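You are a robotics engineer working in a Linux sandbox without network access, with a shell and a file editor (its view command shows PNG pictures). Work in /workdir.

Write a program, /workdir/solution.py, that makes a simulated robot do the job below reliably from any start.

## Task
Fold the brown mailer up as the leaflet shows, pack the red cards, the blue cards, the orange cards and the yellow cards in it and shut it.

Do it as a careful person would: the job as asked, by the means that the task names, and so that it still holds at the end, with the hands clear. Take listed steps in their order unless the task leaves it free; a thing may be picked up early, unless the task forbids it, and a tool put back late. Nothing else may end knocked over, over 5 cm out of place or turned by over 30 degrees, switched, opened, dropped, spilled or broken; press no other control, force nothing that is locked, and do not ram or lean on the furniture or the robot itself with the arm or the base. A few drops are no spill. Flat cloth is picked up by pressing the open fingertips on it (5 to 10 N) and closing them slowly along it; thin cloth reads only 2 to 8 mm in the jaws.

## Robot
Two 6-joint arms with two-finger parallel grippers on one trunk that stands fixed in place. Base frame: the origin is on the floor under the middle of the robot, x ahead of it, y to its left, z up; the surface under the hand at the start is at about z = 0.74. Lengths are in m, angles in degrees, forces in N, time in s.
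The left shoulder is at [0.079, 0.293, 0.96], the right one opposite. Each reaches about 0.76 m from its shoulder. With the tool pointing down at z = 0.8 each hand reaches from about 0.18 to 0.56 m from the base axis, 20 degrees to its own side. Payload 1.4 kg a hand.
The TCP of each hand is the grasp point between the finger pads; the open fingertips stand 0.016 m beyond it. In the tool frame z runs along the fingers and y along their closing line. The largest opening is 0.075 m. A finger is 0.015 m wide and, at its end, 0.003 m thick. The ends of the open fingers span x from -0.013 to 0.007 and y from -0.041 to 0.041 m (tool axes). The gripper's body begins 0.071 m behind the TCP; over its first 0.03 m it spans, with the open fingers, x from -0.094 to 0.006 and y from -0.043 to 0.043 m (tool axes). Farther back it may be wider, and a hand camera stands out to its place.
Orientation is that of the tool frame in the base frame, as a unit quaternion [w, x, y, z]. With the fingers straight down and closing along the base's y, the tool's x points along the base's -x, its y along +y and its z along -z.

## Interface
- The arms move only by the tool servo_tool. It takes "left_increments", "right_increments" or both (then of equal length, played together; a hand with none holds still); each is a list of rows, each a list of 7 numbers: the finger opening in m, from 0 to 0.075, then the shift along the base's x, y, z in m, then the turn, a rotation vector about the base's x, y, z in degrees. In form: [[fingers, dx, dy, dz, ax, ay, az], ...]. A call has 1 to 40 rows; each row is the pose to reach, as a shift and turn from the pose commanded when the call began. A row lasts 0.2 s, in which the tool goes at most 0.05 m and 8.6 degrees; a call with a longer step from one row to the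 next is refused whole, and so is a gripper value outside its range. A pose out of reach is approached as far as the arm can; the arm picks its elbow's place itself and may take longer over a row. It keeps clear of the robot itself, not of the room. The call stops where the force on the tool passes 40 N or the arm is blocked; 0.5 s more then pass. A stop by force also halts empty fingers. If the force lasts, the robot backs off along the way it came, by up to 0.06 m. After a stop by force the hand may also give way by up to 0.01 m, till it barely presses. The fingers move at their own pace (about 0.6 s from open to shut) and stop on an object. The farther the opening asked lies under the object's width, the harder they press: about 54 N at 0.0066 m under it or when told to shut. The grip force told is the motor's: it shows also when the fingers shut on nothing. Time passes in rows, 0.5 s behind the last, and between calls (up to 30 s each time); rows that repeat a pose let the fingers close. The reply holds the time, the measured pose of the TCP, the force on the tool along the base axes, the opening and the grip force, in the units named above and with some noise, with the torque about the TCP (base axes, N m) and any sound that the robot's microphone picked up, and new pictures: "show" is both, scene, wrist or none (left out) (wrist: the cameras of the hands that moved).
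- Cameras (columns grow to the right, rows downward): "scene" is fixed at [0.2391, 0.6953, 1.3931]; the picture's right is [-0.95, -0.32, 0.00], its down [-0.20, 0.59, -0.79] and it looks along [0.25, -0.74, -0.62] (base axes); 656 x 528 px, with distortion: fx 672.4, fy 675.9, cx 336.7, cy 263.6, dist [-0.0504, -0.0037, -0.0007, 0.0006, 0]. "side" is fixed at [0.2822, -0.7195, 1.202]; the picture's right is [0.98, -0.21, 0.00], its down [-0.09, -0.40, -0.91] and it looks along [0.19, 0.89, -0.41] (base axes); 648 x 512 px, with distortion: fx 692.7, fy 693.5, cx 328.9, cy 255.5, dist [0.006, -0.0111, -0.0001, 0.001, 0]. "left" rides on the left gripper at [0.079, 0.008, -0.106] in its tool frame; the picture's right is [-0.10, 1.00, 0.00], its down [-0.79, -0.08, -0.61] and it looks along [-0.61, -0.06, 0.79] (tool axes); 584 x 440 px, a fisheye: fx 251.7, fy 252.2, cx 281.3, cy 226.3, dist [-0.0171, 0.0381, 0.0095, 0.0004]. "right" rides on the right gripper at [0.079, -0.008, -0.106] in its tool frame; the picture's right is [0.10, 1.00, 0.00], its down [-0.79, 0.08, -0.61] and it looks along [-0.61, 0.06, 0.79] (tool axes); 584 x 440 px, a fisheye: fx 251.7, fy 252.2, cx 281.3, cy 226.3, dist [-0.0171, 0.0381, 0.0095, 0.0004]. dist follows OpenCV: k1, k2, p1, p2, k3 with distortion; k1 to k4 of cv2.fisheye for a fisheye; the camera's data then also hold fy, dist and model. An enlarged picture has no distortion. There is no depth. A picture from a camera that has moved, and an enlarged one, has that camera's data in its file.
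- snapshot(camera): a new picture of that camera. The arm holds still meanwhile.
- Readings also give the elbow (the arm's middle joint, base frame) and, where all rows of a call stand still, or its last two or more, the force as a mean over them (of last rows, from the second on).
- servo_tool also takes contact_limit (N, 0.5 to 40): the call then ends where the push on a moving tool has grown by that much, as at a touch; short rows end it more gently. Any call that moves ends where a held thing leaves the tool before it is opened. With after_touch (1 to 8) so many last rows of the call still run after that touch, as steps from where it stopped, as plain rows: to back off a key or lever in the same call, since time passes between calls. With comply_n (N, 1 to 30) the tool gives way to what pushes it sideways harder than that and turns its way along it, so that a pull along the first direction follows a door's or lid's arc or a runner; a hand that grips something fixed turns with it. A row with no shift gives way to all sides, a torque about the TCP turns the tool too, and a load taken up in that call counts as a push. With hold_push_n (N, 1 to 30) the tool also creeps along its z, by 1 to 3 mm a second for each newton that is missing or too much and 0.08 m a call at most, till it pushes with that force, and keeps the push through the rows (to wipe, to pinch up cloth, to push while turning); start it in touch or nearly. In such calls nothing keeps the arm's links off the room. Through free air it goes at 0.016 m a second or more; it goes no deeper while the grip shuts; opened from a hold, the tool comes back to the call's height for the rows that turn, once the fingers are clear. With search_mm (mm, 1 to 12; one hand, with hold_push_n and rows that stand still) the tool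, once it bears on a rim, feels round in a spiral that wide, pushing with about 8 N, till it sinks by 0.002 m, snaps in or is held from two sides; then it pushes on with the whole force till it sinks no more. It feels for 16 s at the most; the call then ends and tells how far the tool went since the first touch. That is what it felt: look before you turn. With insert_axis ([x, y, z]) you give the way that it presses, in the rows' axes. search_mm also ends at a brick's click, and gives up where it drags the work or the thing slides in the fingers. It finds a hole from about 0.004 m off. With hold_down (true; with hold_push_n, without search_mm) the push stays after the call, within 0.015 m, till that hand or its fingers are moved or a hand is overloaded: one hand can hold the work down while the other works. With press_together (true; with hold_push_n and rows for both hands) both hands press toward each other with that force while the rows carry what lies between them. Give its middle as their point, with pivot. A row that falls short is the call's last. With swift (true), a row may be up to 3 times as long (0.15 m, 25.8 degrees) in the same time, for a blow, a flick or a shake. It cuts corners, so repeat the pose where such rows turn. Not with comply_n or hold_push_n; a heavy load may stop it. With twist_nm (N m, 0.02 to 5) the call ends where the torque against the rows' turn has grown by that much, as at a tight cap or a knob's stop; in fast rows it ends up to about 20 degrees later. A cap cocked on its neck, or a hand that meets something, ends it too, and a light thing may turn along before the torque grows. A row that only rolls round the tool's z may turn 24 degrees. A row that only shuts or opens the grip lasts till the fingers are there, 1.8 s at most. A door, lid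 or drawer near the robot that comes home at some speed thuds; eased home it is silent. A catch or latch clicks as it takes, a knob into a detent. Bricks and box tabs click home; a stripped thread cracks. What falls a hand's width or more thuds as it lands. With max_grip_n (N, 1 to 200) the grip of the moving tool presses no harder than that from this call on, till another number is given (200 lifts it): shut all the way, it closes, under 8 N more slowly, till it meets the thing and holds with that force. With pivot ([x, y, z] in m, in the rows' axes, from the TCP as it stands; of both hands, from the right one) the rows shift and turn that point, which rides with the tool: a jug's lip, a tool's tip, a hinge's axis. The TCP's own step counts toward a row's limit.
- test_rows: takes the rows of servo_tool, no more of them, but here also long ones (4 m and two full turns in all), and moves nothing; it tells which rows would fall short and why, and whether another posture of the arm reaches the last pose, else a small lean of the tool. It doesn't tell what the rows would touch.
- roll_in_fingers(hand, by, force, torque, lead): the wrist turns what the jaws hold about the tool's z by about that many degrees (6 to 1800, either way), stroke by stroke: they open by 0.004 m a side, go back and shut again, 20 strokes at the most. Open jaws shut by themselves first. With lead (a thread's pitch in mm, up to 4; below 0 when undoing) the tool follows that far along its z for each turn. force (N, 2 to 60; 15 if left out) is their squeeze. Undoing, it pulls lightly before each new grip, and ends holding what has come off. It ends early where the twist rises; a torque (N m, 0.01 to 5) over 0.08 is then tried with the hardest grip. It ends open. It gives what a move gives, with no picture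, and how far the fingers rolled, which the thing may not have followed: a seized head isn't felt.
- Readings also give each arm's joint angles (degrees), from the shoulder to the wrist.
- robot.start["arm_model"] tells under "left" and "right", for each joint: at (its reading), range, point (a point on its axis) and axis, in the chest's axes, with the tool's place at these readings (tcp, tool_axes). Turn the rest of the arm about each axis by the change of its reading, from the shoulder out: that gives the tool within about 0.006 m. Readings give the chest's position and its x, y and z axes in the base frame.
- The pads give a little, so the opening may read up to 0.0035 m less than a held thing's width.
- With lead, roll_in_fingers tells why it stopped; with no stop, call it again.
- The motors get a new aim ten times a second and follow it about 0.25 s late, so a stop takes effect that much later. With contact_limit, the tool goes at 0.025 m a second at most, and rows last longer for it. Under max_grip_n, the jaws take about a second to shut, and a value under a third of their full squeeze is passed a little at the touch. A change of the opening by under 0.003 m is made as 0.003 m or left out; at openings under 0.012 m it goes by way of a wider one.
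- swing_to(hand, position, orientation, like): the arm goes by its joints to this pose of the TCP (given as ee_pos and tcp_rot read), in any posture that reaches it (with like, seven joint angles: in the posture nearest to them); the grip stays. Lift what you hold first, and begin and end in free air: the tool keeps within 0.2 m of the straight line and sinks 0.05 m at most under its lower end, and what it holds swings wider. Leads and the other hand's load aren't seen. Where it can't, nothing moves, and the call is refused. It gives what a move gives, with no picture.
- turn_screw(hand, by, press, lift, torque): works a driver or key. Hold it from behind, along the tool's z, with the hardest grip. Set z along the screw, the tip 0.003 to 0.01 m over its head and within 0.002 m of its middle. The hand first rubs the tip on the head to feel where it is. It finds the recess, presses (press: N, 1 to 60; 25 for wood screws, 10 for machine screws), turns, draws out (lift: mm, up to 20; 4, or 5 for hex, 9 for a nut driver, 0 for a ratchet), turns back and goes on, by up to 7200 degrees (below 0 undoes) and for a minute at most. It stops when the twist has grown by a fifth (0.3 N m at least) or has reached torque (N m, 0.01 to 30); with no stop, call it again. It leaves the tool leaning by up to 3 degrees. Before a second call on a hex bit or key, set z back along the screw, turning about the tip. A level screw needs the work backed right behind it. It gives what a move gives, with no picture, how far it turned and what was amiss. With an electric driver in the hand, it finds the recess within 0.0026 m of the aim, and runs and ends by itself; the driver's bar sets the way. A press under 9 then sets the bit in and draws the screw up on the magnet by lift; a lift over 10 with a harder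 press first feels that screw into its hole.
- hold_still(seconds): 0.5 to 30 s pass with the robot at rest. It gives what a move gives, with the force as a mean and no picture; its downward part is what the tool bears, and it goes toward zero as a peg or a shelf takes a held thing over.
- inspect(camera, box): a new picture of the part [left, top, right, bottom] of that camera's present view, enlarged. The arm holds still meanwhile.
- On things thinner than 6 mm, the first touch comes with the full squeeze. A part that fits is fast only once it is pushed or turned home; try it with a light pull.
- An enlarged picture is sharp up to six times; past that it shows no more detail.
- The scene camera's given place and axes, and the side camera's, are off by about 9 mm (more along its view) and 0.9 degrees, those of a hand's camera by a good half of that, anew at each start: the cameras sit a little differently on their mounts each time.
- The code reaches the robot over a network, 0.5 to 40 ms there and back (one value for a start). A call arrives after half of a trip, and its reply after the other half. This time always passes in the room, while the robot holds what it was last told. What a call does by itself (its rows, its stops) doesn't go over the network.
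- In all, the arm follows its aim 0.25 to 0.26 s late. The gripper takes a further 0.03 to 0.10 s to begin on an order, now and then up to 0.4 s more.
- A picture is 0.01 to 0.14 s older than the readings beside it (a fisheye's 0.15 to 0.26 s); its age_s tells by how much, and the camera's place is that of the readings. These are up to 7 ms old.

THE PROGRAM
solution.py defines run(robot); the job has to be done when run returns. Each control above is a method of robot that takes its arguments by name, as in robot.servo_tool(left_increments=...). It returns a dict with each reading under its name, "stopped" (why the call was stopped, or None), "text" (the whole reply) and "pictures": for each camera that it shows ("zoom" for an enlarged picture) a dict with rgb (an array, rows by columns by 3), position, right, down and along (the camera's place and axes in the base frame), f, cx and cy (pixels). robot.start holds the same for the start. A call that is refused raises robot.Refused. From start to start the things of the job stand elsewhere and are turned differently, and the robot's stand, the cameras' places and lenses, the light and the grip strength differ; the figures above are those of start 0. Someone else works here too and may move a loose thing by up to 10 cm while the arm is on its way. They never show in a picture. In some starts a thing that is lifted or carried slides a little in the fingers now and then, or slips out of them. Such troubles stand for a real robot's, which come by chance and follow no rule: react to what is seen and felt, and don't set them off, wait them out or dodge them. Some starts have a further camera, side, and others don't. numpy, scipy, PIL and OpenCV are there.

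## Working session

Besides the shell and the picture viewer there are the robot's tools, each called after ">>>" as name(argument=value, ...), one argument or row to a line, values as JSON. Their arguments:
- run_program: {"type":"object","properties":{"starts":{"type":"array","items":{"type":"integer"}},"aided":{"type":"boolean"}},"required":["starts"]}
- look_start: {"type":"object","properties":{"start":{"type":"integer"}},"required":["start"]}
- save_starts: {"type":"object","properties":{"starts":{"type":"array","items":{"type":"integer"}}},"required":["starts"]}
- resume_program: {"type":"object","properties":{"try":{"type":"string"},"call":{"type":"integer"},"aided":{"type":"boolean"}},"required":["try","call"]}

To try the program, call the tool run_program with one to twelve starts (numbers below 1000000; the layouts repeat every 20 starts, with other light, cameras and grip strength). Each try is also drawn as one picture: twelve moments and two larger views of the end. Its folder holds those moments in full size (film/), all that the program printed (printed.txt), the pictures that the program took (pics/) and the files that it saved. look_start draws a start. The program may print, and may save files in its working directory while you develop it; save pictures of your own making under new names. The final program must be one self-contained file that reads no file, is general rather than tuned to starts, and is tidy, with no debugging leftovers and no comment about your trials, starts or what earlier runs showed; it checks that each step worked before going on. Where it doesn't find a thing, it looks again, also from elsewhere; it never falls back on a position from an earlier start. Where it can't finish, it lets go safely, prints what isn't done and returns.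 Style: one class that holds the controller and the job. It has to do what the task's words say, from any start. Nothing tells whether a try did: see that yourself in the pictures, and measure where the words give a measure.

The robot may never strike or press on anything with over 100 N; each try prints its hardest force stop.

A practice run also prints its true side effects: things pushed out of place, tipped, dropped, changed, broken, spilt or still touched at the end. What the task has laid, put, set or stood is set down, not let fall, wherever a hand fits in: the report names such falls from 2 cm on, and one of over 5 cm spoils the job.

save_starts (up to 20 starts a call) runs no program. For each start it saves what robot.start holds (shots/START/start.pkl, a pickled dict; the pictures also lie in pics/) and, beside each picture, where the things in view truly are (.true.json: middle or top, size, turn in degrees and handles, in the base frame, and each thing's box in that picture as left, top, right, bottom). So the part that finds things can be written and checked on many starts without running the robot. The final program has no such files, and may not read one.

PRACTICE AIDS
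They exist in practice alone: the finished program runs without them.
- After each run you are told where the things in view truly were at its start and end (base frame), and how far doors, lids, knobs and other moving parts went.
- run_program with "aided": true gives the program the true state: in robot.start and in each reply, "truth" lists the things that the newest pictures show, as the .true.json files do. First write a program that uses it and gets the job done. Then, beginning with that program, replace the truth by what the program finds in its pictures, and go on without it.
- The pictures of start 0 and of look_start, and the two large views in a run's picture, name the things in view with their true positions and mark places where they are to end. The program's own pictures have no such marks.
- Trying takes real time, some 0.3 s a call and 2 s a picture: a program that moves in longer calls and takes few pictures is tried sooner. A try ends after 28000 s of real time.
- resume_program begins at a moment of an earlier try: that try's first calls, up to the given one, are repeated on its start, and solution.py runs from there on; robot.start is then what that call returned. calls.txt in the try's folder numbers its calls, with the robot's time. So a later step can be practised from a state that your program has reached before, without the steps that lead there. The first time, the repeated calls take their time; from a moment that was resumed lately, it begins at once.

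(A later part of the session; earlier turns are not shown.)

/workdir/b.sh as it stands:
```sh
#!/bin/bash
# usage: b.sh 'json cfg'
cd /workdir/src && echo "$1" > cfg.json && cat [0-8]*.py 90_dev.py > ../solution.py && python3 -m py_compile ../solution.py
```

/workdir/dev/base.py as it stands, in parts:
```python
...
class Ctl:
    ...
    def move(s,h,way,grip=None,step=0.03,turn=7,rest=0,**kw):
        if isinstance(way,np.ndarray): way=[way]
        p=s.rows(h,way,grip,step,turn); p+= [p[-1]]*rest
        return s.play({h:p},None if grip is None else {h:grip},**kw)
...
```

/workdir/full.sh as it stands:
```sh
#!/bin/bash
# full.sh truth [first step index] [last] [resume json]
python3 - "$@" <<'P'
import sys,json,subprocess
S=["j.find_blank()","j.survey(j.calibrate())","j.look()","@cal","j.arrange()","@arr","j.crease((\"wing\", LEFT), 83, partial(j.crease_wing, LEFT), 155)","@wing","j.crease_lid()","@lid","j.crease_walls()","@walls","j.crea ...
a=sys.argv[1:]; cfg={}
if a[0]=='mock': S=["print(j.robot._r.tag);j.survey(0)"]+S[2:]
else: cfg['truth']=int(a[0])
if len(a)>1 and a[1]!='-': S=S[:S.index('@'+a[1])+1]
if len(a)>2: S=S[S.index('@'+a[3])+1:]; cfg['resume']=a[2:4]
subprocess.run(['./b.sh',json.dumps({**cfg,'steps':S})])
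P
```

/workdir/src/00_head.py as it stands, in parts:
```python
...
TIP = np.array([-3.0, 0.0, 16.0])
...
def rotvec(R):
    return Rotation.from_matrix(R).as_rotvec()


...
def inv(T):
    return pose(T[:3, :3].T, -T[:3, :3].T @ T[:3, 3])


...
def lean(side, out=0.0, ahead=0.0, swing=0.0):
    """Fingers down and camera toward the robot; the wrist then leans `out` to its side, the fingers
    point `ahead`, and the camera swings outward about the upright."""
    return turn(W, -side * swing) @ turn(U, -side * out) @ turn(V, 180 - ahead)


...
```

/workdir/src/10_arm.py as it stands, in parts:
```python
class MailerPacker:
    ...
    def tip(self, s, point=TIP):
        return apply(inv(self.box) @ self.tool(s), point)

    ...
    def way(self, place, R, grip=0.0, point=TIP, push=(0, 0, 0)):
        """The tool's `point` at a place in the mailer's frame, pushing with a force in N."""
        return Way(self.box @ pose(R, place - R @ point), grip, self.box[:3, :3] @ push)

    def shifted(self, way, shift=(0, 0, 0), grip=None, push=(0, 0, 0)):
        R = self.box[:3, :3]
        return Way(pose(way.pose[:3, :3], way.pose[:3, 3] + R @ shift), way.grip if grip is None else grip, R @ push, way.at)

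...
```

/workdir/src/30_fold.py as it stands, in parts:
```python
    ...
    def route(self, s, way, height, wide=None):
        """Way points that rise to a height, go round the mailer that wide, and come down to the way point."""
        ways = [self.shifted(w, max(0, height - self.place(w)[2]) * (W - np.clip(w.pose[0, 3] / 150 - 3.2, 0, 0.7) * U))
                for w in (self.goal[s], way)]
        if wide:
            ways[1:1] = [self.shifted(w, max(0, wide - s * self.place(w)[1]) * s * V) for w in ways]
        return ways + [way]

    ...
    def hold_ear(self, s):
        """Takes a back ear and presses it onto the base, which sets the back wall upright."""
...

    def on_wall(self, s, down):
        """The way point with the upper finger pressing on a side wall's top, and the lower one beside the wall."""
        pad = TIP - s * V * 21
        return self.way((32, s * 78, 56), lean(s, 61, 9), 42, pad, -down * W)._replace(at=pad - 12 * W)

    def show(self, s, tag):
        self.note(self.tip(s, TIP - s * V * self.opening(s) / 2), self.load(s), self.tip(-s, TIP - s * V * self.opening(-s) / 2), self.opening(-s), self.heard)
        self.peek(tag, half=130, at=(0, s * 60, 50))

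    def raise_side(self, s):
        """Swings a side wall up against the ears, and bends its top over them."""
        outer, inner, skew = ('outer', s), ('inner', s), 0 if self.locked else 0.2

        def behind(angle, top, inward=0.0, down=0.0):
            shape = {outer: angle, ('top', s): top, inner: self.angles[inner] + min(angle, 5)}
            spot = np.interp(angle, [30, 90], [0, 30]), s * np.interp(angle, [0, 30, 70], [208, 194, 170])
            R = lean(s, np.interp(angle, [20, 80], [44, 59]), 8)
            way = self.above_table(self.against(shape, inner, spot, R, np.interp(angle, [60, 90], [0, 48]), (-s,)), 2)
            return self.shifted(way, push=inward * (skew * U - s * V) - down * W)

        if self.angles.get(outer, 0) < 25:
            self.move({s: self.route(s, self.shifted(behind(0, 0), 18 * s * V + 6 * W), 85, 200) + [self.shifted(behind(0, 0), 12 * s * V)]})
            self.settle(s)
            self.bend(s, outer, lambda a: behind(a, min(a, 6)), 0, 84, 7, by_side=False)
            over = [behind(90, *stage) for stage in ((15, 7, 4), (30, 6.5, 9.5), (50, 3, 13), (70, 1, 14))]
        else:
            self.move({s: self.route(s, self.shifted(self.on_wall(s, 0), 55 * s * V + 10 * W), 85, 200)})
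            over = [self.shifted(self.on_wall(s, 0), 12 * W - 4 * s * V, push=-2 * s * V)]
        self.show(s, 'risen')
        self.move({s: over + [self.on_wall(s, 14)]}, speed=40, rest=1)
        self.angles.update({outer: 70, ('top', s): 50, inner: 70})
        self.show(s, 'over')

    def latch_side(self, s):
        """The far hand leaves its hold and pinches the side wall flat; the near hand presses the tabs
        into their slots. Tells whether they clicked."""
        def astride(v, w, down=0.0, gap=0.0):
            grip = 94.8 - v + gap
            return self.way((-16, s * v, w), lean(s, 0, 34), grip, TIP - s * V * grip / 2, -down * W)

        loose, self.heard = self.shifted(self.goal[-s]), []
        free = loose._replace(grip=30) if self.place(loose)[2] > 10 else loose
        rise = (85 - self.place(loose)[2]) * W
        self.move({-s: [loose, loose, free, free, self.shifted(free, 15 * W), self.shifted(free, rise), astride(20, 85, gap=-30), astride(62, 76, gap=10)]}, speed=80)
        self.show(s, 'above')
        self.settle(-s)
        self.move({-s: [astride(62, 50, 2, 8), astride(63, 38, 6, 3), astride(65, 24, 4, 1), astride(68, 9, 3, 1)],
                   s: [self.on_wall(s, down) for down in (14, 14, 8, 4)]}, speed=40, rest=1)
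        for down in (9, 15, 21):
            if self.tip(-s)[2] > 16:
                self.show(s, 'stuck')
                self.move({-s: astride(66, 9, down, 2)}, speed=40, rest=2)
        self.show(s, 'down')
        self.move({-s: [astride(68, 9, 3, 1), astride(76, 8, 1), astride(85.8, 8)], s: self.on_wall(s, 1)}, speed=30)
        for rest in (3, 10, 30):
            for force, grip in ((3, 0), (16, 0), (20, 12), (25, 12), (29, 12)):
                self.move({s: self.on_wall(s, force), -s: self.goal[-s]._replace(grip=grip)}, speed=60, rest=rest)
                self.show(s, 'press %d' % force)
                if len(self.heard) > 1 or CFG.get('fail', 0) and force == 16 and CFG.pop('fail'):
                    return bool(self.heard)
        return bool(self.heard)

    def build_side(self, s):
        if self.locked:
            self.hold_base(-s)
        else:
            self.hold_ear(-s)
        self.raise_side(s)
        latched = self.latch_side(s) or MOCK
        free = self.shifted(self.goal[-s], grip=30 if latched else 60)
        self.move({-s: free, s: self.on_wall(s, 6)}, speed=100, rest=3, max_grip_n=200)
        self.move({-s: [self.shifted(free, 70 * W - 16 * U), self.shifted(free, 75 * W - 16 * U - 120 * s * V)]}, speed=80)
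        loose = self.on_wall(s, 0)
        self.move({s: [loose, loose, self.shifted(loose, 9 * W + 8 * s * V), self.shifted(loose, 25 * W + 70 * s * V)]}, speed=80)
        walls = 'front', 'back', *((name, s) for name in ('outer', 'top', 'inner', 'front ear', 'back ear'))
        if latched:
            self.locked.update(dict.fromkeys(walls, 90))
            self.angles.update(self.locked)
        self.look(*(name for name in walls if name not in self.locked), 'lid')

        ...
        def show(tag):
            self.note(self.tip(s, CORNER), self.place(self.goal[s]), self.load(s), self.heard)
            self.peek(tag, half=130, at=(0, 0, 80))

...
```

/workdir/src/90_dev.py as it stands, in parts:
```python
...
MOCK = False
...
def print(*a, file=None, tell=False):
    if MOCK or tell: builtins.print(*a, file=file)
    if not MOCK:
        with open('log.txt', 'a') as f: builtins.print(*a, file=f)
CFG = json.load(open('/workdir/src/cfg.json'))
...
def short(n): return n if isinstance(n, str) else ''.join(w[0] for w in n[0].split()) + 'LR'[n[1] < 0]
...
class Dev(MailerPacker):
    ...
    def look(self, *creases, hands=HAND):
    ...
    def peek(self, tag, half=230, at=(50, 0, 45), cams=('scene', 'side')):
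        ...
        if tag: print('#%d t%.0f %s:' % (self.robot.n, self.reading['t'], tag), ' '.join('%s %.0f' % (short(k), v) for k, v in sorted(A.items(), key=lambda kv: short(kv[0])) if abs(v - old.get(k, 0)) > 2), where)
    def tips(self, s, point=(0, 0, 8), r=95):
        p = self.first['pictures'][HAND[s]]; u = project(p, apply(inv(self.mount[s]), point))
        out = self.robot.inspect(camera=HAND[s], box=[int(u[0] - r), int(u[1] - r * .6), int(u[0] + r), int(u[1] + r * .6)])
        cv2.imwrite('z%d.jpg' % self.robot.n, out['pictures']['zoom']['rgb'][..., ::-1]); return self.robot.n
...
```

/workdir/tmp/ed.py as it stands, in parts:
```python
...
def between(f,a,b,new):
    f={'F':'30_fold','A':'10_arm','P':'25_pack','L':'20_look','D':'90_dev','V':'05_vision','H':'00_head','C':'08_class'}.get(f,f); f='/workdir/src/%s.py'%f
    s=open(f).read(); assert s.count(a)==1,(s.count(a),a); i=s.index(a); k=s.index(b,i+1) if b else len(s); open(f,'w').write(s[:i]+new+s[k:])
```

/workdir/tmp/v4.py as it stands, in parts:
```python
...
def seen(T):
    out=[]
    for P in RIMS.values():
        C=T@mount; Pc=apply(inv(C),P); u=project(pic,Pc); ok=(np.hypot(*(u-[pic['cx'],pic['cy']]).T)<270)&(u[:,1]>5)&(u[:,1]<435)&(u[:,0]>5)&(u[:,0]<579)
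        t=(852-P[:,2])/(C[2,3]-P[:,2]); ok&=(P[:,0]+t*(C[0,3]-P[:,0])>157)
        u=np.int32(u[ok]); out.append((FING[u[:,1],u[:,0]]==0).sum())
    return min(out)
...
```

```bash
cd /workdir; cut -c1-300 $(ls -d runs/* | tail -1)/log.txt
```

```text
ear grip 2.0
  B oR 10/0.5(-0,-3) 20/1.1(-0,-3) 31=20,10,34/1.6(-1,-2) 45/1.2(1,-3) 58/1.6(1,-2) 68=62,6,25/1.1(1,-3) 74/0.9(2,-2) 79/1.4(2,-2) 85=79,5,23/1.1(2,-3)
[ 28.2 -97.7  79.5] [-0.3  1.1 -0.5] [19.7 94.4 23.5] 2.0 []
#709 t1187 risen:  off [-3.5  4.1] -2.4 tilt 0
[ 27.9 -75.6  57.3] [  1.1  -0.4 -15.6] [19.7 94.4 23.2] 2.0 []
#712 t1191 over: feR 97 iR 40 oR 90 tR 58 off [-3.8  4.1] -2.5 tilt 0
[ 27.6 -75.9  56.4] [  1.1  -0.4 -15.4] [-15.4 -62.   77. ] 43.3 []
#715 t1196 above: back 80 tR 62 off [-3.7  4.3] -2.6 tilt 0
NOTE 717 ['stopped in row 14 (left hand): the held thing left the tool; the commanded pose is now the measured one']
[ 30.  -77.5  55.9] [ 0.6  0.1 -4.4] [-15.2 -66.9  24.4] 26.5 []
#720 t1202 stuck: beR 89 feR 89 iR 104 tR 52 off [-4.9  2.7] -0.6 tilt 0
[ 30.3 -77.8  55.3] [ 0.5  0.2 -4.3] [-17.5 -65.1   3.1] 30.0 []
#723 t1203 down: iR 107 off [-6.1 -0.5] 0.2 tilt 0
[ 31.1 -78.1  55.5] [ 0.2  0.2 -3.2] [-16.3 -87.7   6.4] 8.2 []
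#727 t1207 press 3: iR 121 tR 58 off [-6.1 -1.3] 0.2 tilt 0
[ 30.5 -78.2  51.3] [  0.4  -0.5 -16.3] [-16.3 -88.    6.4] 8.2 []
#730 t1209 press 16:  off [-6.7 -1.3] 0.4 tilt 0
[ 30.3 -77.6  49.2] [  0.3  -1.2 -19.9] [-17.7 -86.1   6.1] 12.1 []
#733 t1211 press 20: iR 112 tR 66 off [-6.1 -1.7] 0.2 tilt 1
[ 29.2 -77.6  46.9] [  0.4  -1.5 -24.9] [-16.8 -85.4   6.1] 12.1 []
#736 t1212 press 25: iR 108 tR 69 off [-6.  -1.8] -0.0 tilt 1
[ 27.9 -77.1  45.2] [  0.5  -1.9 -28.8] [-16.8 -85.3   6.1] 12.1 []
#739 t1214 press 29:  off [-6.1 -1.4] 0.2 tilt 0
[ 31.2 -76.4  53.6] [-0.2 -1.  -2.2] [-16.3 -88.2   6.4] 8.6 []
#742 t1217 press 3: iR 111 off [-6.  -1.6] -0.0 tilt 0
[ 30.6 -77.   49. ] [  0.   -1.5 -15.3] [-16.3 -88.2   6.3] 8.6 []
#745 t1220 press 16:  off [-6.  -1.6] -0.0 tilt 0
[ 30.3 -77.3  48.2] [  0.2  -1.5 -19.6] [-15.9 -86.    6.6] 11.7 []
#748 t1223 press 20:  off [-4.9 -1.6] -0.8 tilt 0
[ 29.1 -77.4  46.3] [  0.4  -1.6 -24.7] [-15.9 -86.2   6.6] 11.3 []
#751 t1226 press 25:  off [-4.9 -1.6] -0.8 tilt 0
[ 28.2 -77.6  45. ] [  0.5  -1.7 -28.8] [-15.8 -86.2   6.6] 11.3 []
#754 t1229 press 29:  off [-4.9 -1.6] -0.8 tilt 0
[ 31.6 -76.6  53.3] [-0.3 -1.1 -2.1] [-16.2 -87.6   6.8] 8.6 []
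#757 t1236 press 3:  off [-4.9 -1.7] -0.8 tilt 0
[ 30.8 -77.2  49.1] [  0.   -1.5 -15.4] [-16.2 -87.7   6.7] 8.6 []
#760 t1244 press 16:  off [-4.9 -1.7] -0.8 tilt 0
[ 30.5 -78.2  47.9] [  0.2  -1.1 -19.7] [-16.1 -86.3   6.8] 11.3 []
#763 t1250 press 20:  off [-4.9 -2. ] -0.8 tilt 0
[ 29.3 -77.8  46.5] [  0.5  -1.4 -24.8] [-16.1 -86.3   6.8] 11.3 []
#766 t1257 press 25:  off [-4.9 -2. ] -0.8 tilt 0
[ 28.2 -78.   44.9] [  0.6  -1.4 -29. ] [-16.1 -86.3   6.8] 11.3 []
#769 t1264 press 29:  off [-4.9 -2. ] -0.8 tilt 0
#778 look 0.56 at [384. -55.] 0 err [-0.9  0. ] 0.0 back 73 lid -72 beR 82(+16) front 83 feR 89(-1) iR 70(-4) oR 52(-2) tR 40(+6)
ear grip 2.3
[  31.2 -133.2   62. ] [-0.3 -0.4  1.2] [18.3 93.2 22.3] 2.0 []
#788 t1294 risen: beL 89 beR 88 off [1.7 0. ] 0.6 tilt 0
[ 31.6 -79.2  52.6] [  0.6   0.5 -14.8] [18.4 93.2 22.3] 2.0 []
#791 t1298 over: iR 83 oR 78 tR 37 off [1.9 0.1] 0.7 tilt 0
[ 31.9 -79.2  50.8] [  0.3   0.  -14.1] [-16.9 -62.4  77.5] 43.3 []
#794 t1304 above: back 92 feR 88 front 86 iR 86 off [1.8 0.2] 0.7 tilt 0
[ 32.9 -77.5  52.6] [-0.5 -1.  -3.1] [-16.2 -72.3  49.4] 29.6 []
#800 t1310 stuck: iR 115 oR 83 tR 14 off [ 1.8 -0.3] 0.7 tilt 0
[ 32.9 -77.2  52.3] [-0.6 -1.3 -2.9] [-16.9 -72.1  47.1] 29.3 []
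#803 t1311 stuck:  off [ 2.  -0.2] 0.7 tilt 0
[ 32.  -75.7  53.1] [-0.5 -1.8 -2.8] [-23.6 -60.3   1.8] 32.0 []
#806 t1313 down: back 83 front 83 iR 110 oR 89 tR 46 off [5.8 0.3] -3.1 tilt 1
NOTE 807 ['stopped in row 9 (left hand): the held thing left the tool; the commanded pose is now the measured one']
[ 33.8 -77.7  55.6] [-0.6 -0.7 -2.8] [-17.9 -87.3   7.8] 8.6 []
#811 t1319 press 3: iR 120 tR 59 off [ 5.  -1.8] -0.4 tilt 0
[ 32.9 -78.1  51.2] [ -0.1  -1.  -16. ] [-18.  -87.6   7.7] 8.6 []
#814 t1320 press 16:  off [ 5.  -1.8] -0.4 tilt 0
[ 32.2 -77.9  48.9] [  0.   -1.4 -19.8] [-18.2 -84.1   7.5] 12.5 []
#817 t1322 press 20: iR 110 tR 67 off [ 5.8 -2. ] -0.8 tilt 0
[ 30.4 -78.   47. ] [  0.4  -1.4 -24.9] [-17.9 -85.2   7.7] 11.3 []
#820 t1324 press 25: tR 69 off [ 5.8 -1.9] -0.8 tilt 0
[ 29.8 -78.   45.5] [  0.5  -1.7 -28.9] [-18.1 -85.3   7.2] 11.7 []
#823 t1325 press 29:  off [ 5.8 -1.9] -0.8 tilt 0
[ 33.  -77.1  54. ] [-0.5 -1.1 -2.3] [-17.2 -87.    8.1] 8.6 []
#826 t1329 press 3:  off [ 5.9 -2. ] -1.5 tilt 0
[ 32.1 -77.8  49.5] [ -0.   -1.2 -15.5] [-17.3 -87.1   8.1] 8.6 []
#829 t1332 press 16:  off [ 5.8 -1.9] -1.3 tilt 0
[ 31.8 -78.   48.7] [  0.1  -1.3 -19.8] [-17.4 -84.8   8.4] 11.7 []
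#832 t1335 press 20:  off [ 5.8 -2.1] -1.3 tilt 0
[ 30.5 -78.5  47. ] [  0.5  -1.1 -25. ] [-17.3 -84.8   8.2] 11.7 []
#835 t1338 press 25:  off [ 5.8 -2.3] -1.3 tilt 0
[ 29.5 -78.3  45.5] [  0.5  -1.5 -29. ] [-17.3 -84.8   8.2] 11.7 []
#838 t1340 press 29:  off [ 5.8 -2.3] -1.3 tilt 0
[ 32.6 -77.5  54.3] [-0.4 -0.8 -2.5] [-17.1 -86.7   6.7] 8.6 []
#841 t1348 press 3: iR 111 off [ 6.7 -1.8] -1.9 tilt 0
[ 31.9 -78.1  49.9] [  0.   -1.1 -15.7] [-17.2 -86.8   6.6] 8.6 []
#844 t1355 press 16:  off [ 5.9 -1.8] -1.5 tilt 0
[ 31.7 -78.2  48.9] [  0.1  -1.2 -19.8] [-17.2 -84.3   6.7] 11.7 []
#847 t1362 press 20: iR 108 off [ 6.7 -1.7] -1.9 tilt 0
[ 30.  -78.3  47. ] [  0.5  -1.2 -25. ] [-17.2 -84.3   6.7] 11.7 []
#850 t1369 press 25:  off [ 6.7 -1.7] -1.9 tilt 0
[ 29.3 -78.5  46. ] [  0.7  -1.2 -29.3] [-17.2 -84.3   6.7] 11.7 []
#853 t1376 press 29:  off [ 6.7 -1.7] -1.9 tilt 0
#862 look 0.57 at [392. -53.] -5 err [-0.9 -0.2] -0.1 back 74 lid -74 beR 84(+11) front 85 feR 89(-3) iR 70(-6) oR 52(-3) tR 40(+9)
ear grip 2.0
[  30.1 -134.    62.9] [0.3 0.3 0.7] [18.3 94.  21. ] 2.0 []
#871 t1405 risen: beL 89 beR 88 off [1.1 2.3] 0.1 tilt 0
[ 31.1 -79.6  54.3] [  0.9   1.1 -15.4] [18.3 94.  20.7] 2.0 []
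#874 t1409 over: iR 82 oR 74 tR 37 off [1.2 2.3] 0.2 tilt 0
NOTE 875 ['stopped in row 10 (right hand): the held thing left the tool; the commanded pose is now the measured one']
[ 30.  -79.5  57.1] [  1.2   1.6 -16.3] [-16.2 -61.4  76.9] 43.3 []
#878 t1416 above: beR 82 iR 73 oR 48 tR 40 wR 96 off [ 2.2 23. ] -1.0 tilt 0
[ 34.6 -86.   42. ] [-0.3  2.4 -1.9] [-16.2 -72.    9. ] 28.1 []
#881 t1420 down: back 73 beR 75 oR 23 off [ 6.7 90.9] -9.6 tilt 5
[ 30.7 -85.4  36.2] [-0.4  0.9  1.3] [-16.2 -89.5   6.4] 0.0 []
#885 t1423 press 3: iR 71 oR 26 off [ 6.7 90.8] -9.7 tilt 5
[ 30.7 -86.1  32.8] [ -0.1   0.6 -12.3] [-16.2 -89.5   6.4] 0.0 []
#888 t1424 press 16:  off [ 6.7 90.8] -9.7 tilt 5
[ 30.7 -86.5  31.6] [  0.1   0.5 -16.5] [-16.4 -83.7   6.7] 12.1 []
#891 t1426 press 20:  off [ 6.7 90.8] -9.7 tilt 5
[ 28.3 -86.6  29.4] [  0.4   0.3 -21.7] [-16.4 -83.7   6.7] 12.1 []
#894 t1427 press 25:  off [ 6.7 90.8] -9.7 tilt 5
[ 27.5 -86.9  26.3] [  0.3  -0.5 -25.2] [-16.4 -83.7   6.7] 12.1 []
#897 t1429 press 29:  off [ 6.7 90.8] -9.7 tilt 5
[ 31.7 -84.6  37.9] [-0.5  0.8  1.1] [-16.2 -89.6   6.8] 0.0 []
#900 t1432 press 3:  off [ 6.7 90.8] -9.7 tilt 5
[ 30.7 -85.8  33. ] [ -0.1   0.4 -12.3] [-16.1 -89.6   6.8] 0.0 []
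#903 t1436 press 16:  off [ 6.7 90.8] -9.7 tilt 5
[ 30.6 -86.3  31.7] [  0.    0.3 -16.5] [-16.2 -83.5   7.1] 12.1 []
#906 t1438 press 20:  off [ 6.7 90.8] -9.7 tilt 5
[ 29.  -86.7  29.8] [  0.3   0.3 -21.8] [-16.2 -83.5   7.1] 12.1 []
#909 t1441 press 25:  off [ 6.7 90.8] -9.7 tilt 5
[ 27.4 -87.   26.6] [  0.3  -0.3 -25.4] [-16.2 -83.5   7.1] 12.1 []
#912 t1444 press 29:  off [ 6.7 90.8] -9.7 tilt 5
[ 30.5 -84.6  38.1] [-0.2  1.   0.9] [-16.1 -89.7   7.3] 0.0 []
#915 t1452 press 3:  off [ 6.7 90.8] -9.7 tilt 5
[ 29.8 -85.7  32.8] [  0.1   0.4 -12.3] [-16.1 -89.7   7.3] 0.0 []
#918 t1459 press 16:  off [ 6.7 90.8] -9.7 tilt 5
[ 29.6 -85.9  31.6] [  0.1   0.2 -16.4] [-16.1 -83.7   7.3] 12.1 []
#921 t1466 press 20:  off [ 6.7 90.8] -9.7 tilt 5
[ 28.  -86.6  29.4] [  0.4   0.2 -21.7] [-16.1 -83.7   7.3] 12.1 []
#924 t1472 press 25:  off [ 6.7 90.8] -9.7 tilt 5
[ 26.9 -87.   26.7] [  0.4  -0.3 -25.4] [-16.1 -83.7   7.3] 12.1 []
#927 t1479 press 29:  off [ 6.7 90.8] -9.7 tilt 5
SETBACK 938 j.build_sides([RIGHT]) the mailer is not to be seen
END call 938 t 1502
```

```bash
cd /workdir && python3 - <<'E'
import sys; sys.path.insert(0,'tmp'); from ed import *
between('F',"    def on_wall(self, s, down):","    def show(",'''    def on_wall(self, s, down, out=61, v=78, w=56):
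        """The way point with the upper finger pressing on a side wall's top, and the lower one beside the wall."""
        pad = TIP - s * V * 21
        return self.way((32, s * v, w), lean(s, out, 9), 42, pad, -down * W)._replace(at=pad - 12 * W)

''')
sub('F',"""            over = [behind(90, *stage) for stage in ((15, 7, 4), (30, 6.5, 9.5), (50, 3, 13), (70, 1, 14))]
""","""            self.show(s, 'risen')
            self.move({s: [behind(90, *stage) for stage in ((15, 7, 4), (30, 6.5, 9.5), (50, 3, 13))]}, speed=40)
            for down in (16, 20, 24, 28):
                self.move({s: self.on_wall(s, down, 46, 76, 51)._replace(at=TIP - s * V * 21)}, speed=40, rest=2)
                self.show(s, 'top %d' % down)
                if self.tip(s, TIP - s * V * 21)[2] < 47:
                    break
            over = []
""")
sub('F',"""        self.show(s, 'risen')
        self.move({s: over""","""        self.move({s: over""")
sub('F',"""            self.hold_ear(-s)
        self.raise_side(s)""","""            self.hold_ear(-s)
            self.look(hands=[s])
        self.raise_side(s)""")
sub('F',"for rest in (3, 10, 30):","for rest in (3, 10):")
sub('F',"self.peek(tag, half=130, at=(0, s * 60, 50))","self.peek(tag, half=130, at=(0, s * 60, 50), cams=CFG.get('cams', ('scene', 'side')))")
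E
./b.sh '{"truth":1,"resume":["089_start2","ears"],"cams":["scene"],"steps":["j.build_side(RIGHT)","@side1","assert j.locked; j.build_side(LEFT)","@side2"]}'
```

```text
(no output)
```

>>> resume_program(
  try="089_start2",
  call=683,
  aided=true,
)

```text
start 2: the program ran to its end; ended at 1262 s after 85 calls; force stops 0; side effects: none; picture: runs/092_start2/film.png
truly, at the start (base frame, m): brown mailer middle [0.369, -0.036, 0.741], turned -103.0 degrees; red cards middle [0.499, 0.14, 0.749], turned 0.0 degrees; brown mailer inside top [0.373, -0.036, 0.743], turned -103.0 degrees; blue cards middle [0.459, -0.262, 0.749], turned 19.0 degrees; orange cards middle [0.571, 0.119, 0.749], turned -159.0 degrees; yellow cards middle [0.593, -0.269, 0.749], turned 106.0 degrees; brown mailer right outer wall middle [0.343, -0.155, 0.741], turned to 0.0 degrees (shut 90.0, open 0.0); brown mailer right wall top middle [0.335, -0.187, 0.741], turned to 0.0 degrees (shut 90.0, open 0.0); brown mailer right inner wall middle [0.329, -0.218, 0.741], turned to 0.0 degrees (shut 90.0, open 0.0); brown mailer right back ear middle [0.433, -0.171, 0.741], turned to 0.0 degrees (shut 90.0, open 0.0); brown mailer right front ear middle [0.254, -0.131, 0.741], turned to -0.0 degrees (shut 90.0, open 0.0); brown mailer back wall middle [0.46, -0.056, 0.741], turned to -0.0 degrees (shut 90.0, open 0.0); brown mailer right lid wing middle [0.528, -0.177, 0.741], turned to 0.0 degrees (shut 90.0, open 0.0); brown mailer front wall middle [0.279, -0.015, 0.741], turned to 0.0 degrees (shut 90.0, open 0.0); brown mailer lid middle [0.549, -0.076, 0.741], turned to -0.0 degrees (shut 90.0, open 0.0); pink ticket roll middle [0.356, -0.408, 0.755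], turned -40.0 degrees
truly, at the end (base frame, m): brown mailer middle [0.437, 0.066, 0.751], turned -118.0 degrees; red cards middle [0.508, 0.185, 0.749], turned 0.0 degrees; brown mailer inside top [0.44, 0.064, 0.752], turned -118.0 degrees; blue cards middle [0.433, -0.346, 0.749], turned 106.0 degrees; orange cards middle [0.571, 0.119, 0.749], turned -159.0 degrees; yellow cards middle [0.593, -0.269, 0.749], turned 106.0 degrees; brown mailer left front ear middle [0.443, 0.161, 0.791], turned to 88.6 degrees (shut 90.0, open 0.0); brown mailer left back ear middle [0.52, 0.122, 0.794], turned to 85.7 degrees (shut 90.0, open 0.0); brown mailer front wall middle [0.376, 0.095, 0.78], turned to 82.0 degrees (shut 90.0, open 0.0); brown mailer left outer wall middle [0.493, 0.173, 0.762], turned to 1.1 degrees (shut 90.0, open 0.0); brown mailer back wall middle [0.501, 0.029, 0.777], turned to 69.7 degrees (shut 90.0, open 0.0); brown mailer left wall top middle [0.508, 0.202, 0.766], turned to -0.6 degrees (shut 90.0, open 0.0); brown mailer left lid wing middle [0.605, 0.062, 0.828], turned to 89.8 degrees (shut 90.0, open 0.0); brown mailer left inner wall middle [0.523, 0.229, 0.775], turned to 11.9 degrees (shut 90.0, open 0.0); brown mailer right lid wing middle [0.53, -0.081, 0.814], turned to 95.4 degrees (shut 90.0, open 0.0); brown mailer right inner wall middle [0.386, -0.033, 0.807], turned to 68.0 degrees (shut 90.0, open 0.0)
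truly, parts that move: brown mailer right outer wall turns from 90 (shut) to 0 (open) degrees: 0 at the start, 0 to 91.2 on the way, 51 at the end; brown mailer right wall top turns from 90 (shut) to 0 (open) degrees: 0 at the start, -0.3 to 58.8 on the way, 31.2 at the end; brown mailer right inner wall turns from 90 (shut) to 0 (open) degrees: 0 at the start, 0 to 115.3 on the way, 68 at the end; brown mailer right back ear turns from 90 (shut) to 0 (open) degrees: 0 at the start, 0 to 113 on the way, 86.2 at the end; brown mailer right front ear turns from 90 (shut) to 0 (open) degrees: -0 at the start, -0 to 97.1 on the way, 87.3 at the end; brown mailer back wall turns from 90 (shut) to 0 (open) degrees: -0 at the start, -0 to 91.6 on the way, 69.7 at the end; brown mailer right lid wing turns from 90 (shut) to 0 (open) degrees: 0 at the start, 0 to 103.5 on the way, 95.4 at the end; brown mailer front wall turns from 90 (shut) to 0 (open) degrees: 0 at the start, 0 to 82.1 on the way, 82 at the end
SETBACK 768 j.build_side(RIGHT) the mailer is not to be seen
END call 768 t 1262
```

```bash
cd /workdir; cut -c1-300 $(ls -d runs/* | tail -1)/log.txt
```

```text
ear grip 2.3
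#695 look 0.63 at [389. -56.] 2 err [-1.  -0.5] 0.2 
  B oR 11/0.4(-0,-2) 20/1.1(-0,-3) 32=20,10,34/1.5(-1,-1) 45/1.2(2,-3) 58/1.3(4,-2) 67=62,6,25/1.1(2,-1) 73/1.1(3,-2) 79/1.0(2,-2) 84=80,5,23/0.9(3,-2)
[ 29.7 -98.5  79. ] [-0.5  0.9 -0.4] [19.9 94.3 24.2] 2.0 []
#712 t1188 risen:  off [-1.7  2.7] -1.9 tilt 0
[ 26.9 -73.7  56.6] [  1.6   0.  -20.4] [20.  94.2 23.9] 2.0 []
#715 t1192 top 16: feR 97 iR 41 oR 91 tR 58 off [-1.7  2.7] -1.9 tilt 0
[ 26.5 -73.7  54.8] [  1.4  -0.5 -24.2] [20.  94.1 24. ] 2.0 []
#717 t1193 top 20:  off [-1.7  2.7] -1.9 tilt 0
[ 25.  -74.4  49.6] [  1.   -1.6 -27. ] [20.  93.7 24.1] 2.0 []
#719 t1195 top 24: beR 113 iR 69 tR 53 off [-1.7  2.8] -1.9 tilt 0
[ 23.8 -72.4  43.4] [  0.2  -4.2 -28.5] [20.  93.7 24.1] 2.0 []
#721 t1196 top 28: beR 106 iR 78 off [-1.7  2.9] -1.9 tilt 0
[ 26.8 -72.   47.7] [  0.3  -3.2 -12.1] [20.  93.7 24.2] 2.0 []
#723 t1198 over: beR 94 feR 89 iR 69 oR 87 tR 57 off [-1.7  2.8] -1.9 tilt 0
[ 27.6 -82.5  35.2] [  0.3  -0.3 -10.6] [-15.9 -61.1  77.5] 44.5 []
#725 t1203 above: back 81 beR 89 front 81 iR 100 oR 89 wR 102 off [11.5 -0.7] -10.2 tilt 31
[ 28.3 -82.8  38.2] [ 0.3  0.4 -0.4] [-11.1 -82.9  31.8] 28.1 []
#730 t1210 stuck: iR 106 tR 52 wR 96 off [  0.7 -15.3] -3.1 tilt 65
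[ 28.2 -82.8  38.2] [ 0.3  0.4 -0.4] [-12.4 -82.1  27.4] 30.8 []
#732 t1211 stuck: iR 109 off [  0.6 -16.8] -3.8 tilt 67
[ 28.2 -82.8  38.2] [ 0.3  0.4 -0.4] [-14.3 -81.6  22.6] 30.8 []
#734 t1212 stuck: iR 111 off [  0.6 -18.4] -3.8 tilt 69
[ 28.2 -82.8  38.2] [ 0.3  0.4 -0.4] [-16.9 -81.5  17.8] 30.8 []
#736 t1214 down:  off [  0.6 -20.8] -4.0 tilt 71
[ 29.5 -82.2  40.2] [-0.   0.2  0.4] [ -9.1 -99.2  26.9] 0.0 []
#739 t1218 press 3: tR 49 off [ -2.2 -19. ] -1.4 tilt 73
[ 28.7 -85.   33. ] [  0.1   0.2 -12.7] [ -9.1 -99.4  26.9] 0.0 []
#741 t1220 press 16:  off [ -2.2 -19. ] -1.4 tilt 73
NOTE 742 ["left hand out of reach, approached as far as the arm can: row 1 (row 1: the arm can't take that pose from this posture; short by 0.0 m and 4.0 degrees)"]
[ 28.1 -84.9  31.8] [  0.1  -0.2 -16.8] [ -6.  -96.3  32.5] 12.1 []
#743 t1222 press 20: iR 97 oR 87 tR 43 off [  6.7 -15.6] -8.0 tilt 79
[ 27.7 -84.9  30.2] [  0.2  -0.6 -22.1] [ -6.  -96.3  32.5] 12.1 []
#745 t1223 press 25:  off [  6.6 -15.8] -7.9 tilt 80
[ 27.3 -85.9  28.8] [  0.3  -0.4 -26.4] [ -6.  -96.3  32.5] 12.1 []
#747 t1225 press 29:  off [  6.6 -15.8] -7.9 tilt 80
[ 28.6 -81.4  43.2] [ 0.3  0.3 -0.5] [  -6.3 -102.    33.5] 0.0 []
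#749 t1228 press 3: back 70 beR 86 iR 68 oR 50 tR 31 off [30.  68.5] -12.7 tilt 4
[ 27.5 -84.7  32.8] [  0.3   0.2 -12.7] [  -6.3 -102.    33.5] 0.0 []
#751 t1231 press 16:  off [30.  68.5] -12.7 tilt 4
[ 27.3 -85.1  31.7] [  0.3   0.1 -17. ] [ -6.1 -95.9  33.3] 12.1 []
#753 t1234 press 20:  off [30.  68.5] -12.7 tilt 4
[ 26.7 -85.1  29.9] [  0.3  -0.4 -22.1] [ -6.1 -95.9  33.3] 12.1 []
#755 t1237 press 25:  off [30.  68.5] -12.7 tilt 4
[ 24.7 -85.5  28. ] [  0.5  -0.5 -26.3] [ -6.1 -95.9  33.3] 12.1 []
#757 t1240 press 29:  off [30.  68.5] -12.7 tilt 4
SETBACK 768 j.build_side(RIGHT) the mailer is not to be seen
END call 768 t 1262
```

```bash
cd /workdir && python3 - <<'E'
import sys; sys.path.insert(0,'tmp'); from ed import *
between('F',"    def on_wall(self, s, down,","    def show(",'''    def stand_front(self, s):
        """Nudges the front wall upright, or its ear would prop up the side wall's top."""
        at = partial(self.sweep, 'front', spot=(-109, s * 45), R=lean(s, -10, 36, 90))
        start = at(self.angles['front'], gap=10)
        self.move({s: self.route(s, start, 85)})
        self.move({s: self.shifted(at(94), push=U)}, speed=50, rest=5)
        self.peek('front', half=130, at=(-30, 0, 40))
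        self.move({s: start}, speed=50)
        self.angles['front'] = 88

    def on_wall(self, s, down):
        """The way point with the upper finger pressing on a side wall's top, and the lower one beside the wall."""
        pad = TIP - s * V * 21
        return self.way((32, s * 77, 54), lean(s, 61, 9), 42, pad, -down * (W + 0.06 * s * V))._replace(at=pad - 12 * W)

''')
between('F',"            self.move({s: [behind(90, *stage) for stage in ((15, 7, 4)","        else:","""            over = [behind(90, *stage) for stage in ((15, 7, 4), (30, 6, 9), (50, 3, 11), (70, 1, 12))]
""")
sub('F',"over + [self.on_wall(s, 14)]","over + [self.on_wall(s, 12)]")
sub('F',"for down in (14, 14, 8, 4)","for down in (12, 12, 8, 4)")
sub('F',"""            self.look(hands=[s])
""","""            self.stand_front(s)
            self.look('front', hands=[s])
""")
sub('F',"self.peek(tag, half=130, at=(0, s * 60, 50), cams=CFG.get('cams', ('scene', 'side')))","self.peek(None, half=130, at=(0, s * 40, 50), cams=CFG.get('cams', ('scene', 'side')))\n        self.tell(tag, s)")
sub('D',"    def tips(self","""    def tell(self, tag, s):
        if MOCK or not CFG.get('truth', 1): return
        D = inv(self.box) @ self.gauge @ self.true_box
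        print('   #%d %s:' % (self.robot.n, tag), ' '.join('%s %.0f' % (short(k), self.fresh[k]) for k in ('front', 'back', *((n, s) for n in ('front ear', 'back ear', 'outer', 'top', 'inner'))) if k in self.fresh), D[:2, 3].round(), '%.0f' % np.degrees(rotvec(D[:3, :3])[2]), 'tilt', self.seen['brown mailer']['tilt'])
    def tips(self""")
E
./full.sh mock; python3 dev/mock2.py 2 2>&1 | grep "stand_front\|Error\|CRASH\|done" | cut -c1-250
./b.sh '{"truth":1,"resume":["089_start2","ears"],"cams":["scene"],"steps":["j.build_side(RIGHT)","@side1","assert j.locked; j.build_side(LEFT)","@side2"]}'
```

```text
dry run done: 497 calls 795 s
```

>>> resume_program(
  try="089_start2",
  call=683,
  aided=true,
)

```text
start 2: the program ran to its end; ended at 1284 s after 101 calls; force stops 0; side effects: none; picture: runs/093_start2/film.png
truly, at the start (base frame, m): brown mailer middle [0.369, -0.036, 0.741], turned -103.0 degrees; red cards middle [0.499, 0.14, 0.749], turned 0.0 degrees; brown mailer inside top [0.373, -0.036, 0.743], turned -103.0 degrees; blue cards middle [0.459, -0.262, 0.749], turned 19.0 degrees; orange cards middle [0.571, 0.119, 0.749], turned -159.0 degrees; yellow cards middle [0.593, -0.269, 0.749], turned 106.0 degrees; brown mailer right outer wall middle [0.343, -0.155, 0.741], turned to 0.0 degrees (shut 90.0, open 0.0); brown mailer right wall top middle [0.335, -0.187, 0.741], turned to 0.0 degrees (shut 90.0, open 0.0); brown mailer right inner wall middle [0.329, -0.218, 0.741], turned to 0.0 degrees (shut 90.0, open 0.0); brown mailer right back ear middle [0.433, -0.171, 0.741], turned to 0.0 degrees (shut 90.0, open 0.0); brown mailer right front ear middle [0.254, -0.131, 0.741], turned to -0.0 degrees (shut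 90.0, open 0.0); brown mailer back wall middle [0.46, -0.056, 0.741], turned to -0.0 degrees (shut 90.0, open 0.0); brown mailer right lid wing middle [0.528, -0.177, 0.741], turned to 0.0 degrees (shut 90.0, open 0.0); brown mailer front wall middle [0.279, -0.015, 0.741], turned to 0.0 degrees (shut 90.0, open 0.0); brown mailer lid middle [0.549, -0.076, 0.741], turned to -0.0 degrees (shut 90.0, open 0.0); pink ticket roll middle [0.356, -0.408, 0.755], turned -40.0 degrees
truly, at the end (base frame, m): brown mailer middle [0.412, -0.055, 0.742], turned -83.0 degrees; red cards middle [0.507, 0.184, 0.749], turned 0.0 degrees; brown mailer inside top [0.416, -0.055, 0.743], turned -83.0 degrees; blue cards middle [0.433, -0.346, 0.749], turned 106.0 degrees; orange cards middle [0.571, 0.119, 0.749], turned -159.0 degrees; yellow cards middle [0.593, -0.269, 0.749], turned 106.0 degrees; brown mailer left wall top middle [0.402, 0.034, 0.799], turned to 95.0 degrees (shut 90.0, open 0.0); brown mailer right wall top middle [0.423, -0.145, 0.799], turned to 92.6 degrees (shut 90.0, open 0.0); brown mailer left outer wall middle [0.401, 0.037, 0.771], turned to 89.6 degrees (shut 90.0, open 0.0); brown mailer right front ear middle [0.387, -0.149, 0.77], turned to 89.6 degrees (shut 90.0, open 0.0); brown mailer left front ear middle [0.366, 0.03, 0.77], turned to 89.6 degrees (shut 90.0, open 0.0); brown mailer left inner wall middle [0.402, 0.031, 0.77], turned to 85.4 degrees (shut 90.0, open 0.0); brown mailer right outer wall middle [0.423, -0.148, 0.771], turned to 89.5 degrees (shut 90.0, open 0.0); brown mailer left back ear middle [0.437, 0.038, 0.77], turned to 89.6 degrees (shut 90.0, open 0.0); brown mailer right inner wall middle [0.422, -0.141, 0.771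], turned to 86.7 degrees (shut 90.0, open 0.0); brown mailer left lid wing middle [0.522, 0.04, 0.839], turned to 89.8 degrees (shut 90.0, open 0.0)
truly, parts that move: brown mailer right outer wall turns from 90 (shut) to 0 (open) degrees: 0 at the start, 0 to 90 on the way, 89.5 at the end; brown mailer right wall top turns from 90 (shut) to 0 (open) degrees: 0 at the start, -0.3 to 97.2 on the way, 92.6 at the end; brown mailer right inner wall turns from 90 (shut) to 0 (open) degrees: 0 at the start, 0 to 110 on the way, 86.7 at the end; brown mailer right back ear turns from 90 (shut) to 0 (open) degrees: 0 at the start, 0 to 93.9 on the way, 89.5 at the end; brown mailer right front ear turns from 90 (shut) to 0 (open) degrees: -0 at the start, -0 to 90.8 on the way, 89.6 at the end; brown mailer back wall turns from 90 (shut) to 0 (open) degrees: -0 at the start, -0 to 92.1 on the way, 88.9 at the end; brown mailer right lid wing turns from 90 (shut) to 0 (open) degrees: 0 at the start, 0 to 96 on the way, 96 at the end; brown mailer front wall turns from 90 (shut) to 0 (open) degrees: 0 at the start, 0 to 90.2 on the way, 89 at the end
END call 784 t 1282
```

```bash
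cd /workdir; cut -c1-300 $(ls -d runs/* | tail -1)/log.txt
```

```text
ear grip 2.3
#694 t1175 front: back 92 front 90 off [ 2.8 -1. ] 1.6 tilt 0
#700 look 0.59 at [392. -57.] 3 err [-0.5  0.2] 0.1 front 85(+2)
  B oR 11/0.5(-1,-1) 21/1.2(-1,-2) 32=21,10,33/1.5(-1,-1) 45/1.4(0,-2) 57/1.4(3,-2) 67=64,6,24/1.1(1,-1) 73/1.0(2,-1) 78/0.9(2,-1) 84=81,5,22/0.3(3,0)
[ 29.6 -99.1  76.7] [-0.8  0.3  0.4] [19.2 95.1 21.6] 2.0 []
   #716 risen: feR 91 beR 94 oR 81 tR 5 iR 22 [1. 0.] -0 tilt 0
[ 27.2 -77.1  56.4] [  1.8   2.1 -14.5] [19.2 94.9 21.6] 2.0 []
   #718 over: feR 91 beR 94 oR 88 tR 67 iR 34 [1. 0.] -0 tilt 0
[ 27.3 -76.9  50.7] [  1.    0.7 -12.7] [-15.7 -61.8  77.9] 43.3 []
   #720 above: front 85 back 88 feR 90 beR 92 oR 88 tR 94 iR 26 [0. 0.] 0 tilt 0
[ 28.7 -75.8  52. ] [ 0.6 -0.3 -3.9] [-18.9 -67.9  12.2] 27.3 []
   #725 down: front 86 back 86 feR 90 beR 90 oR 89 tR 97 iR 63 [0. 0.] 0 tilt 0
NOTE 726 ['stopped in row 6 (left hand): the held thing left the tool; the commanded pose is now the measured one']
[ 31.3 -76.9  54.3] [ 0.2  0.2 -3.4] [-16.2 -86.3  13.2] 8.6 []
   #729 press 3: front 85 back 84 feR 90 beR 90 oR 90 tR 70 iR 110 [ 3. -1.] -1 tilt 0
[ 30.2 -75.8  50.4] [  0.3  -0.1 -16.5] [-16.1 -86.4  13.1] 8.6 []
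   #731 press 16: front 85 back 84 feR 90 beR 90 oR 90 tR 70 iR 110 [ 3. -1.] -1 tilt 0
NOTE 732 ['heard: click, click']
[ 30.  -75.5  47. ] [  0.2  -0.6 -19.9] [-15.7 -85.8  12.6] 12.5 ['click', 'click']
   #733 press 20: front 88 back 87 feR 90 beR 90 oR 90 tR 93 iR 87 [ 3. -1.] -1 tilt 0
#742 look 0.52 at [396. -58.] 3 err [0.1 0.5] 0.3 lid -74 beL 86(+4)
== checkpoint side1 call 742
  B oL 9/0.8(-0,3) 20/1.4(-0,2) 33=23,11,30/1.3(2,1) 46/1.4(0,2) 60/1.5(1,2) 69=66,6,21/1.6(2,3) 77/1.2(2,4) 82/1.6(1,2)
[ 27.3 101.2  78.9] [ 0.1 -1.6 -0.6] [-17.3 -32.7   3.2] 0.0 ['click', 'click']
   #760 risen: front 88 beL 88 oL 79 tL 6 iL 20 [-0. -0.] -0 tilt 0
[25.8 77.7 50.9] [  0.8  -0.9 -12.7] [-17.2 -32.6   3. ] 0.0 ['click', 'click']
   #762 over: front 88 feL 89 beL 89 oL 85 tL 87 iL 33 [-0. -0.] -0 tilt 0
[26.1 78.  50.7] [  0.8  -1.1 -12.7] [-15.2  61.3  75.5] 41.7 []
   #764 above: front 88 back 88 feL 89 beL 89 oL 86 tL 88 iL 33 [-0. -0.] -0 tilt 0
[27.3 75.7 51.2] [ 0.5  0.7 -3.5] [-19.1  67.8  12.9] 27.3 []
   #767 down: front 88 back 88 feL 90 beL 90 oL 89 tL 98 iL 62 [0. 1.] -0 tilt 0
NOTE 768 ['stopped in row 6 (right hand): the held thing left the tool; the commanded pose is now the measured one']
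[32.1 75.9 54.1] [-0.2  0.6 -2.9] [-15.   86.8  14. ] 8.6 []
   #771 press 3: front 88 back 88 feL 90 beL 90 oL 90 tL 72 iL 108 [5. 1.] 0 tilt 0
[30.3 75.8 49.6] [ -0.2   0.8 -15.7] [-14.9  86.9  13.9] 8.6 []
   #773 press 16: front 88 back 88 feL 90 beL 90 oL 90 tL 72 iL 108 [5. 1.] 0 tilt 0
NOTE 774 ['heard: click, click']
[28.8 76.7 45.1] [ -0.3   1.  -18.9] [-15.   85.3  10. ] 12.5 ['click', 'click']
   #775 press 20: front 89 back 89 feL 90 beL 90 oL 90 tL 95 iL 85 [5. 1.] 0 tilt 0
#784 look 0.39 at [406. -54.] 6 err [-0.3  0.9] 0.0 lid -73 iL 85(+5) tL 95(-5)
== checkpoint side2 call 784
END call 784 t 1282
```

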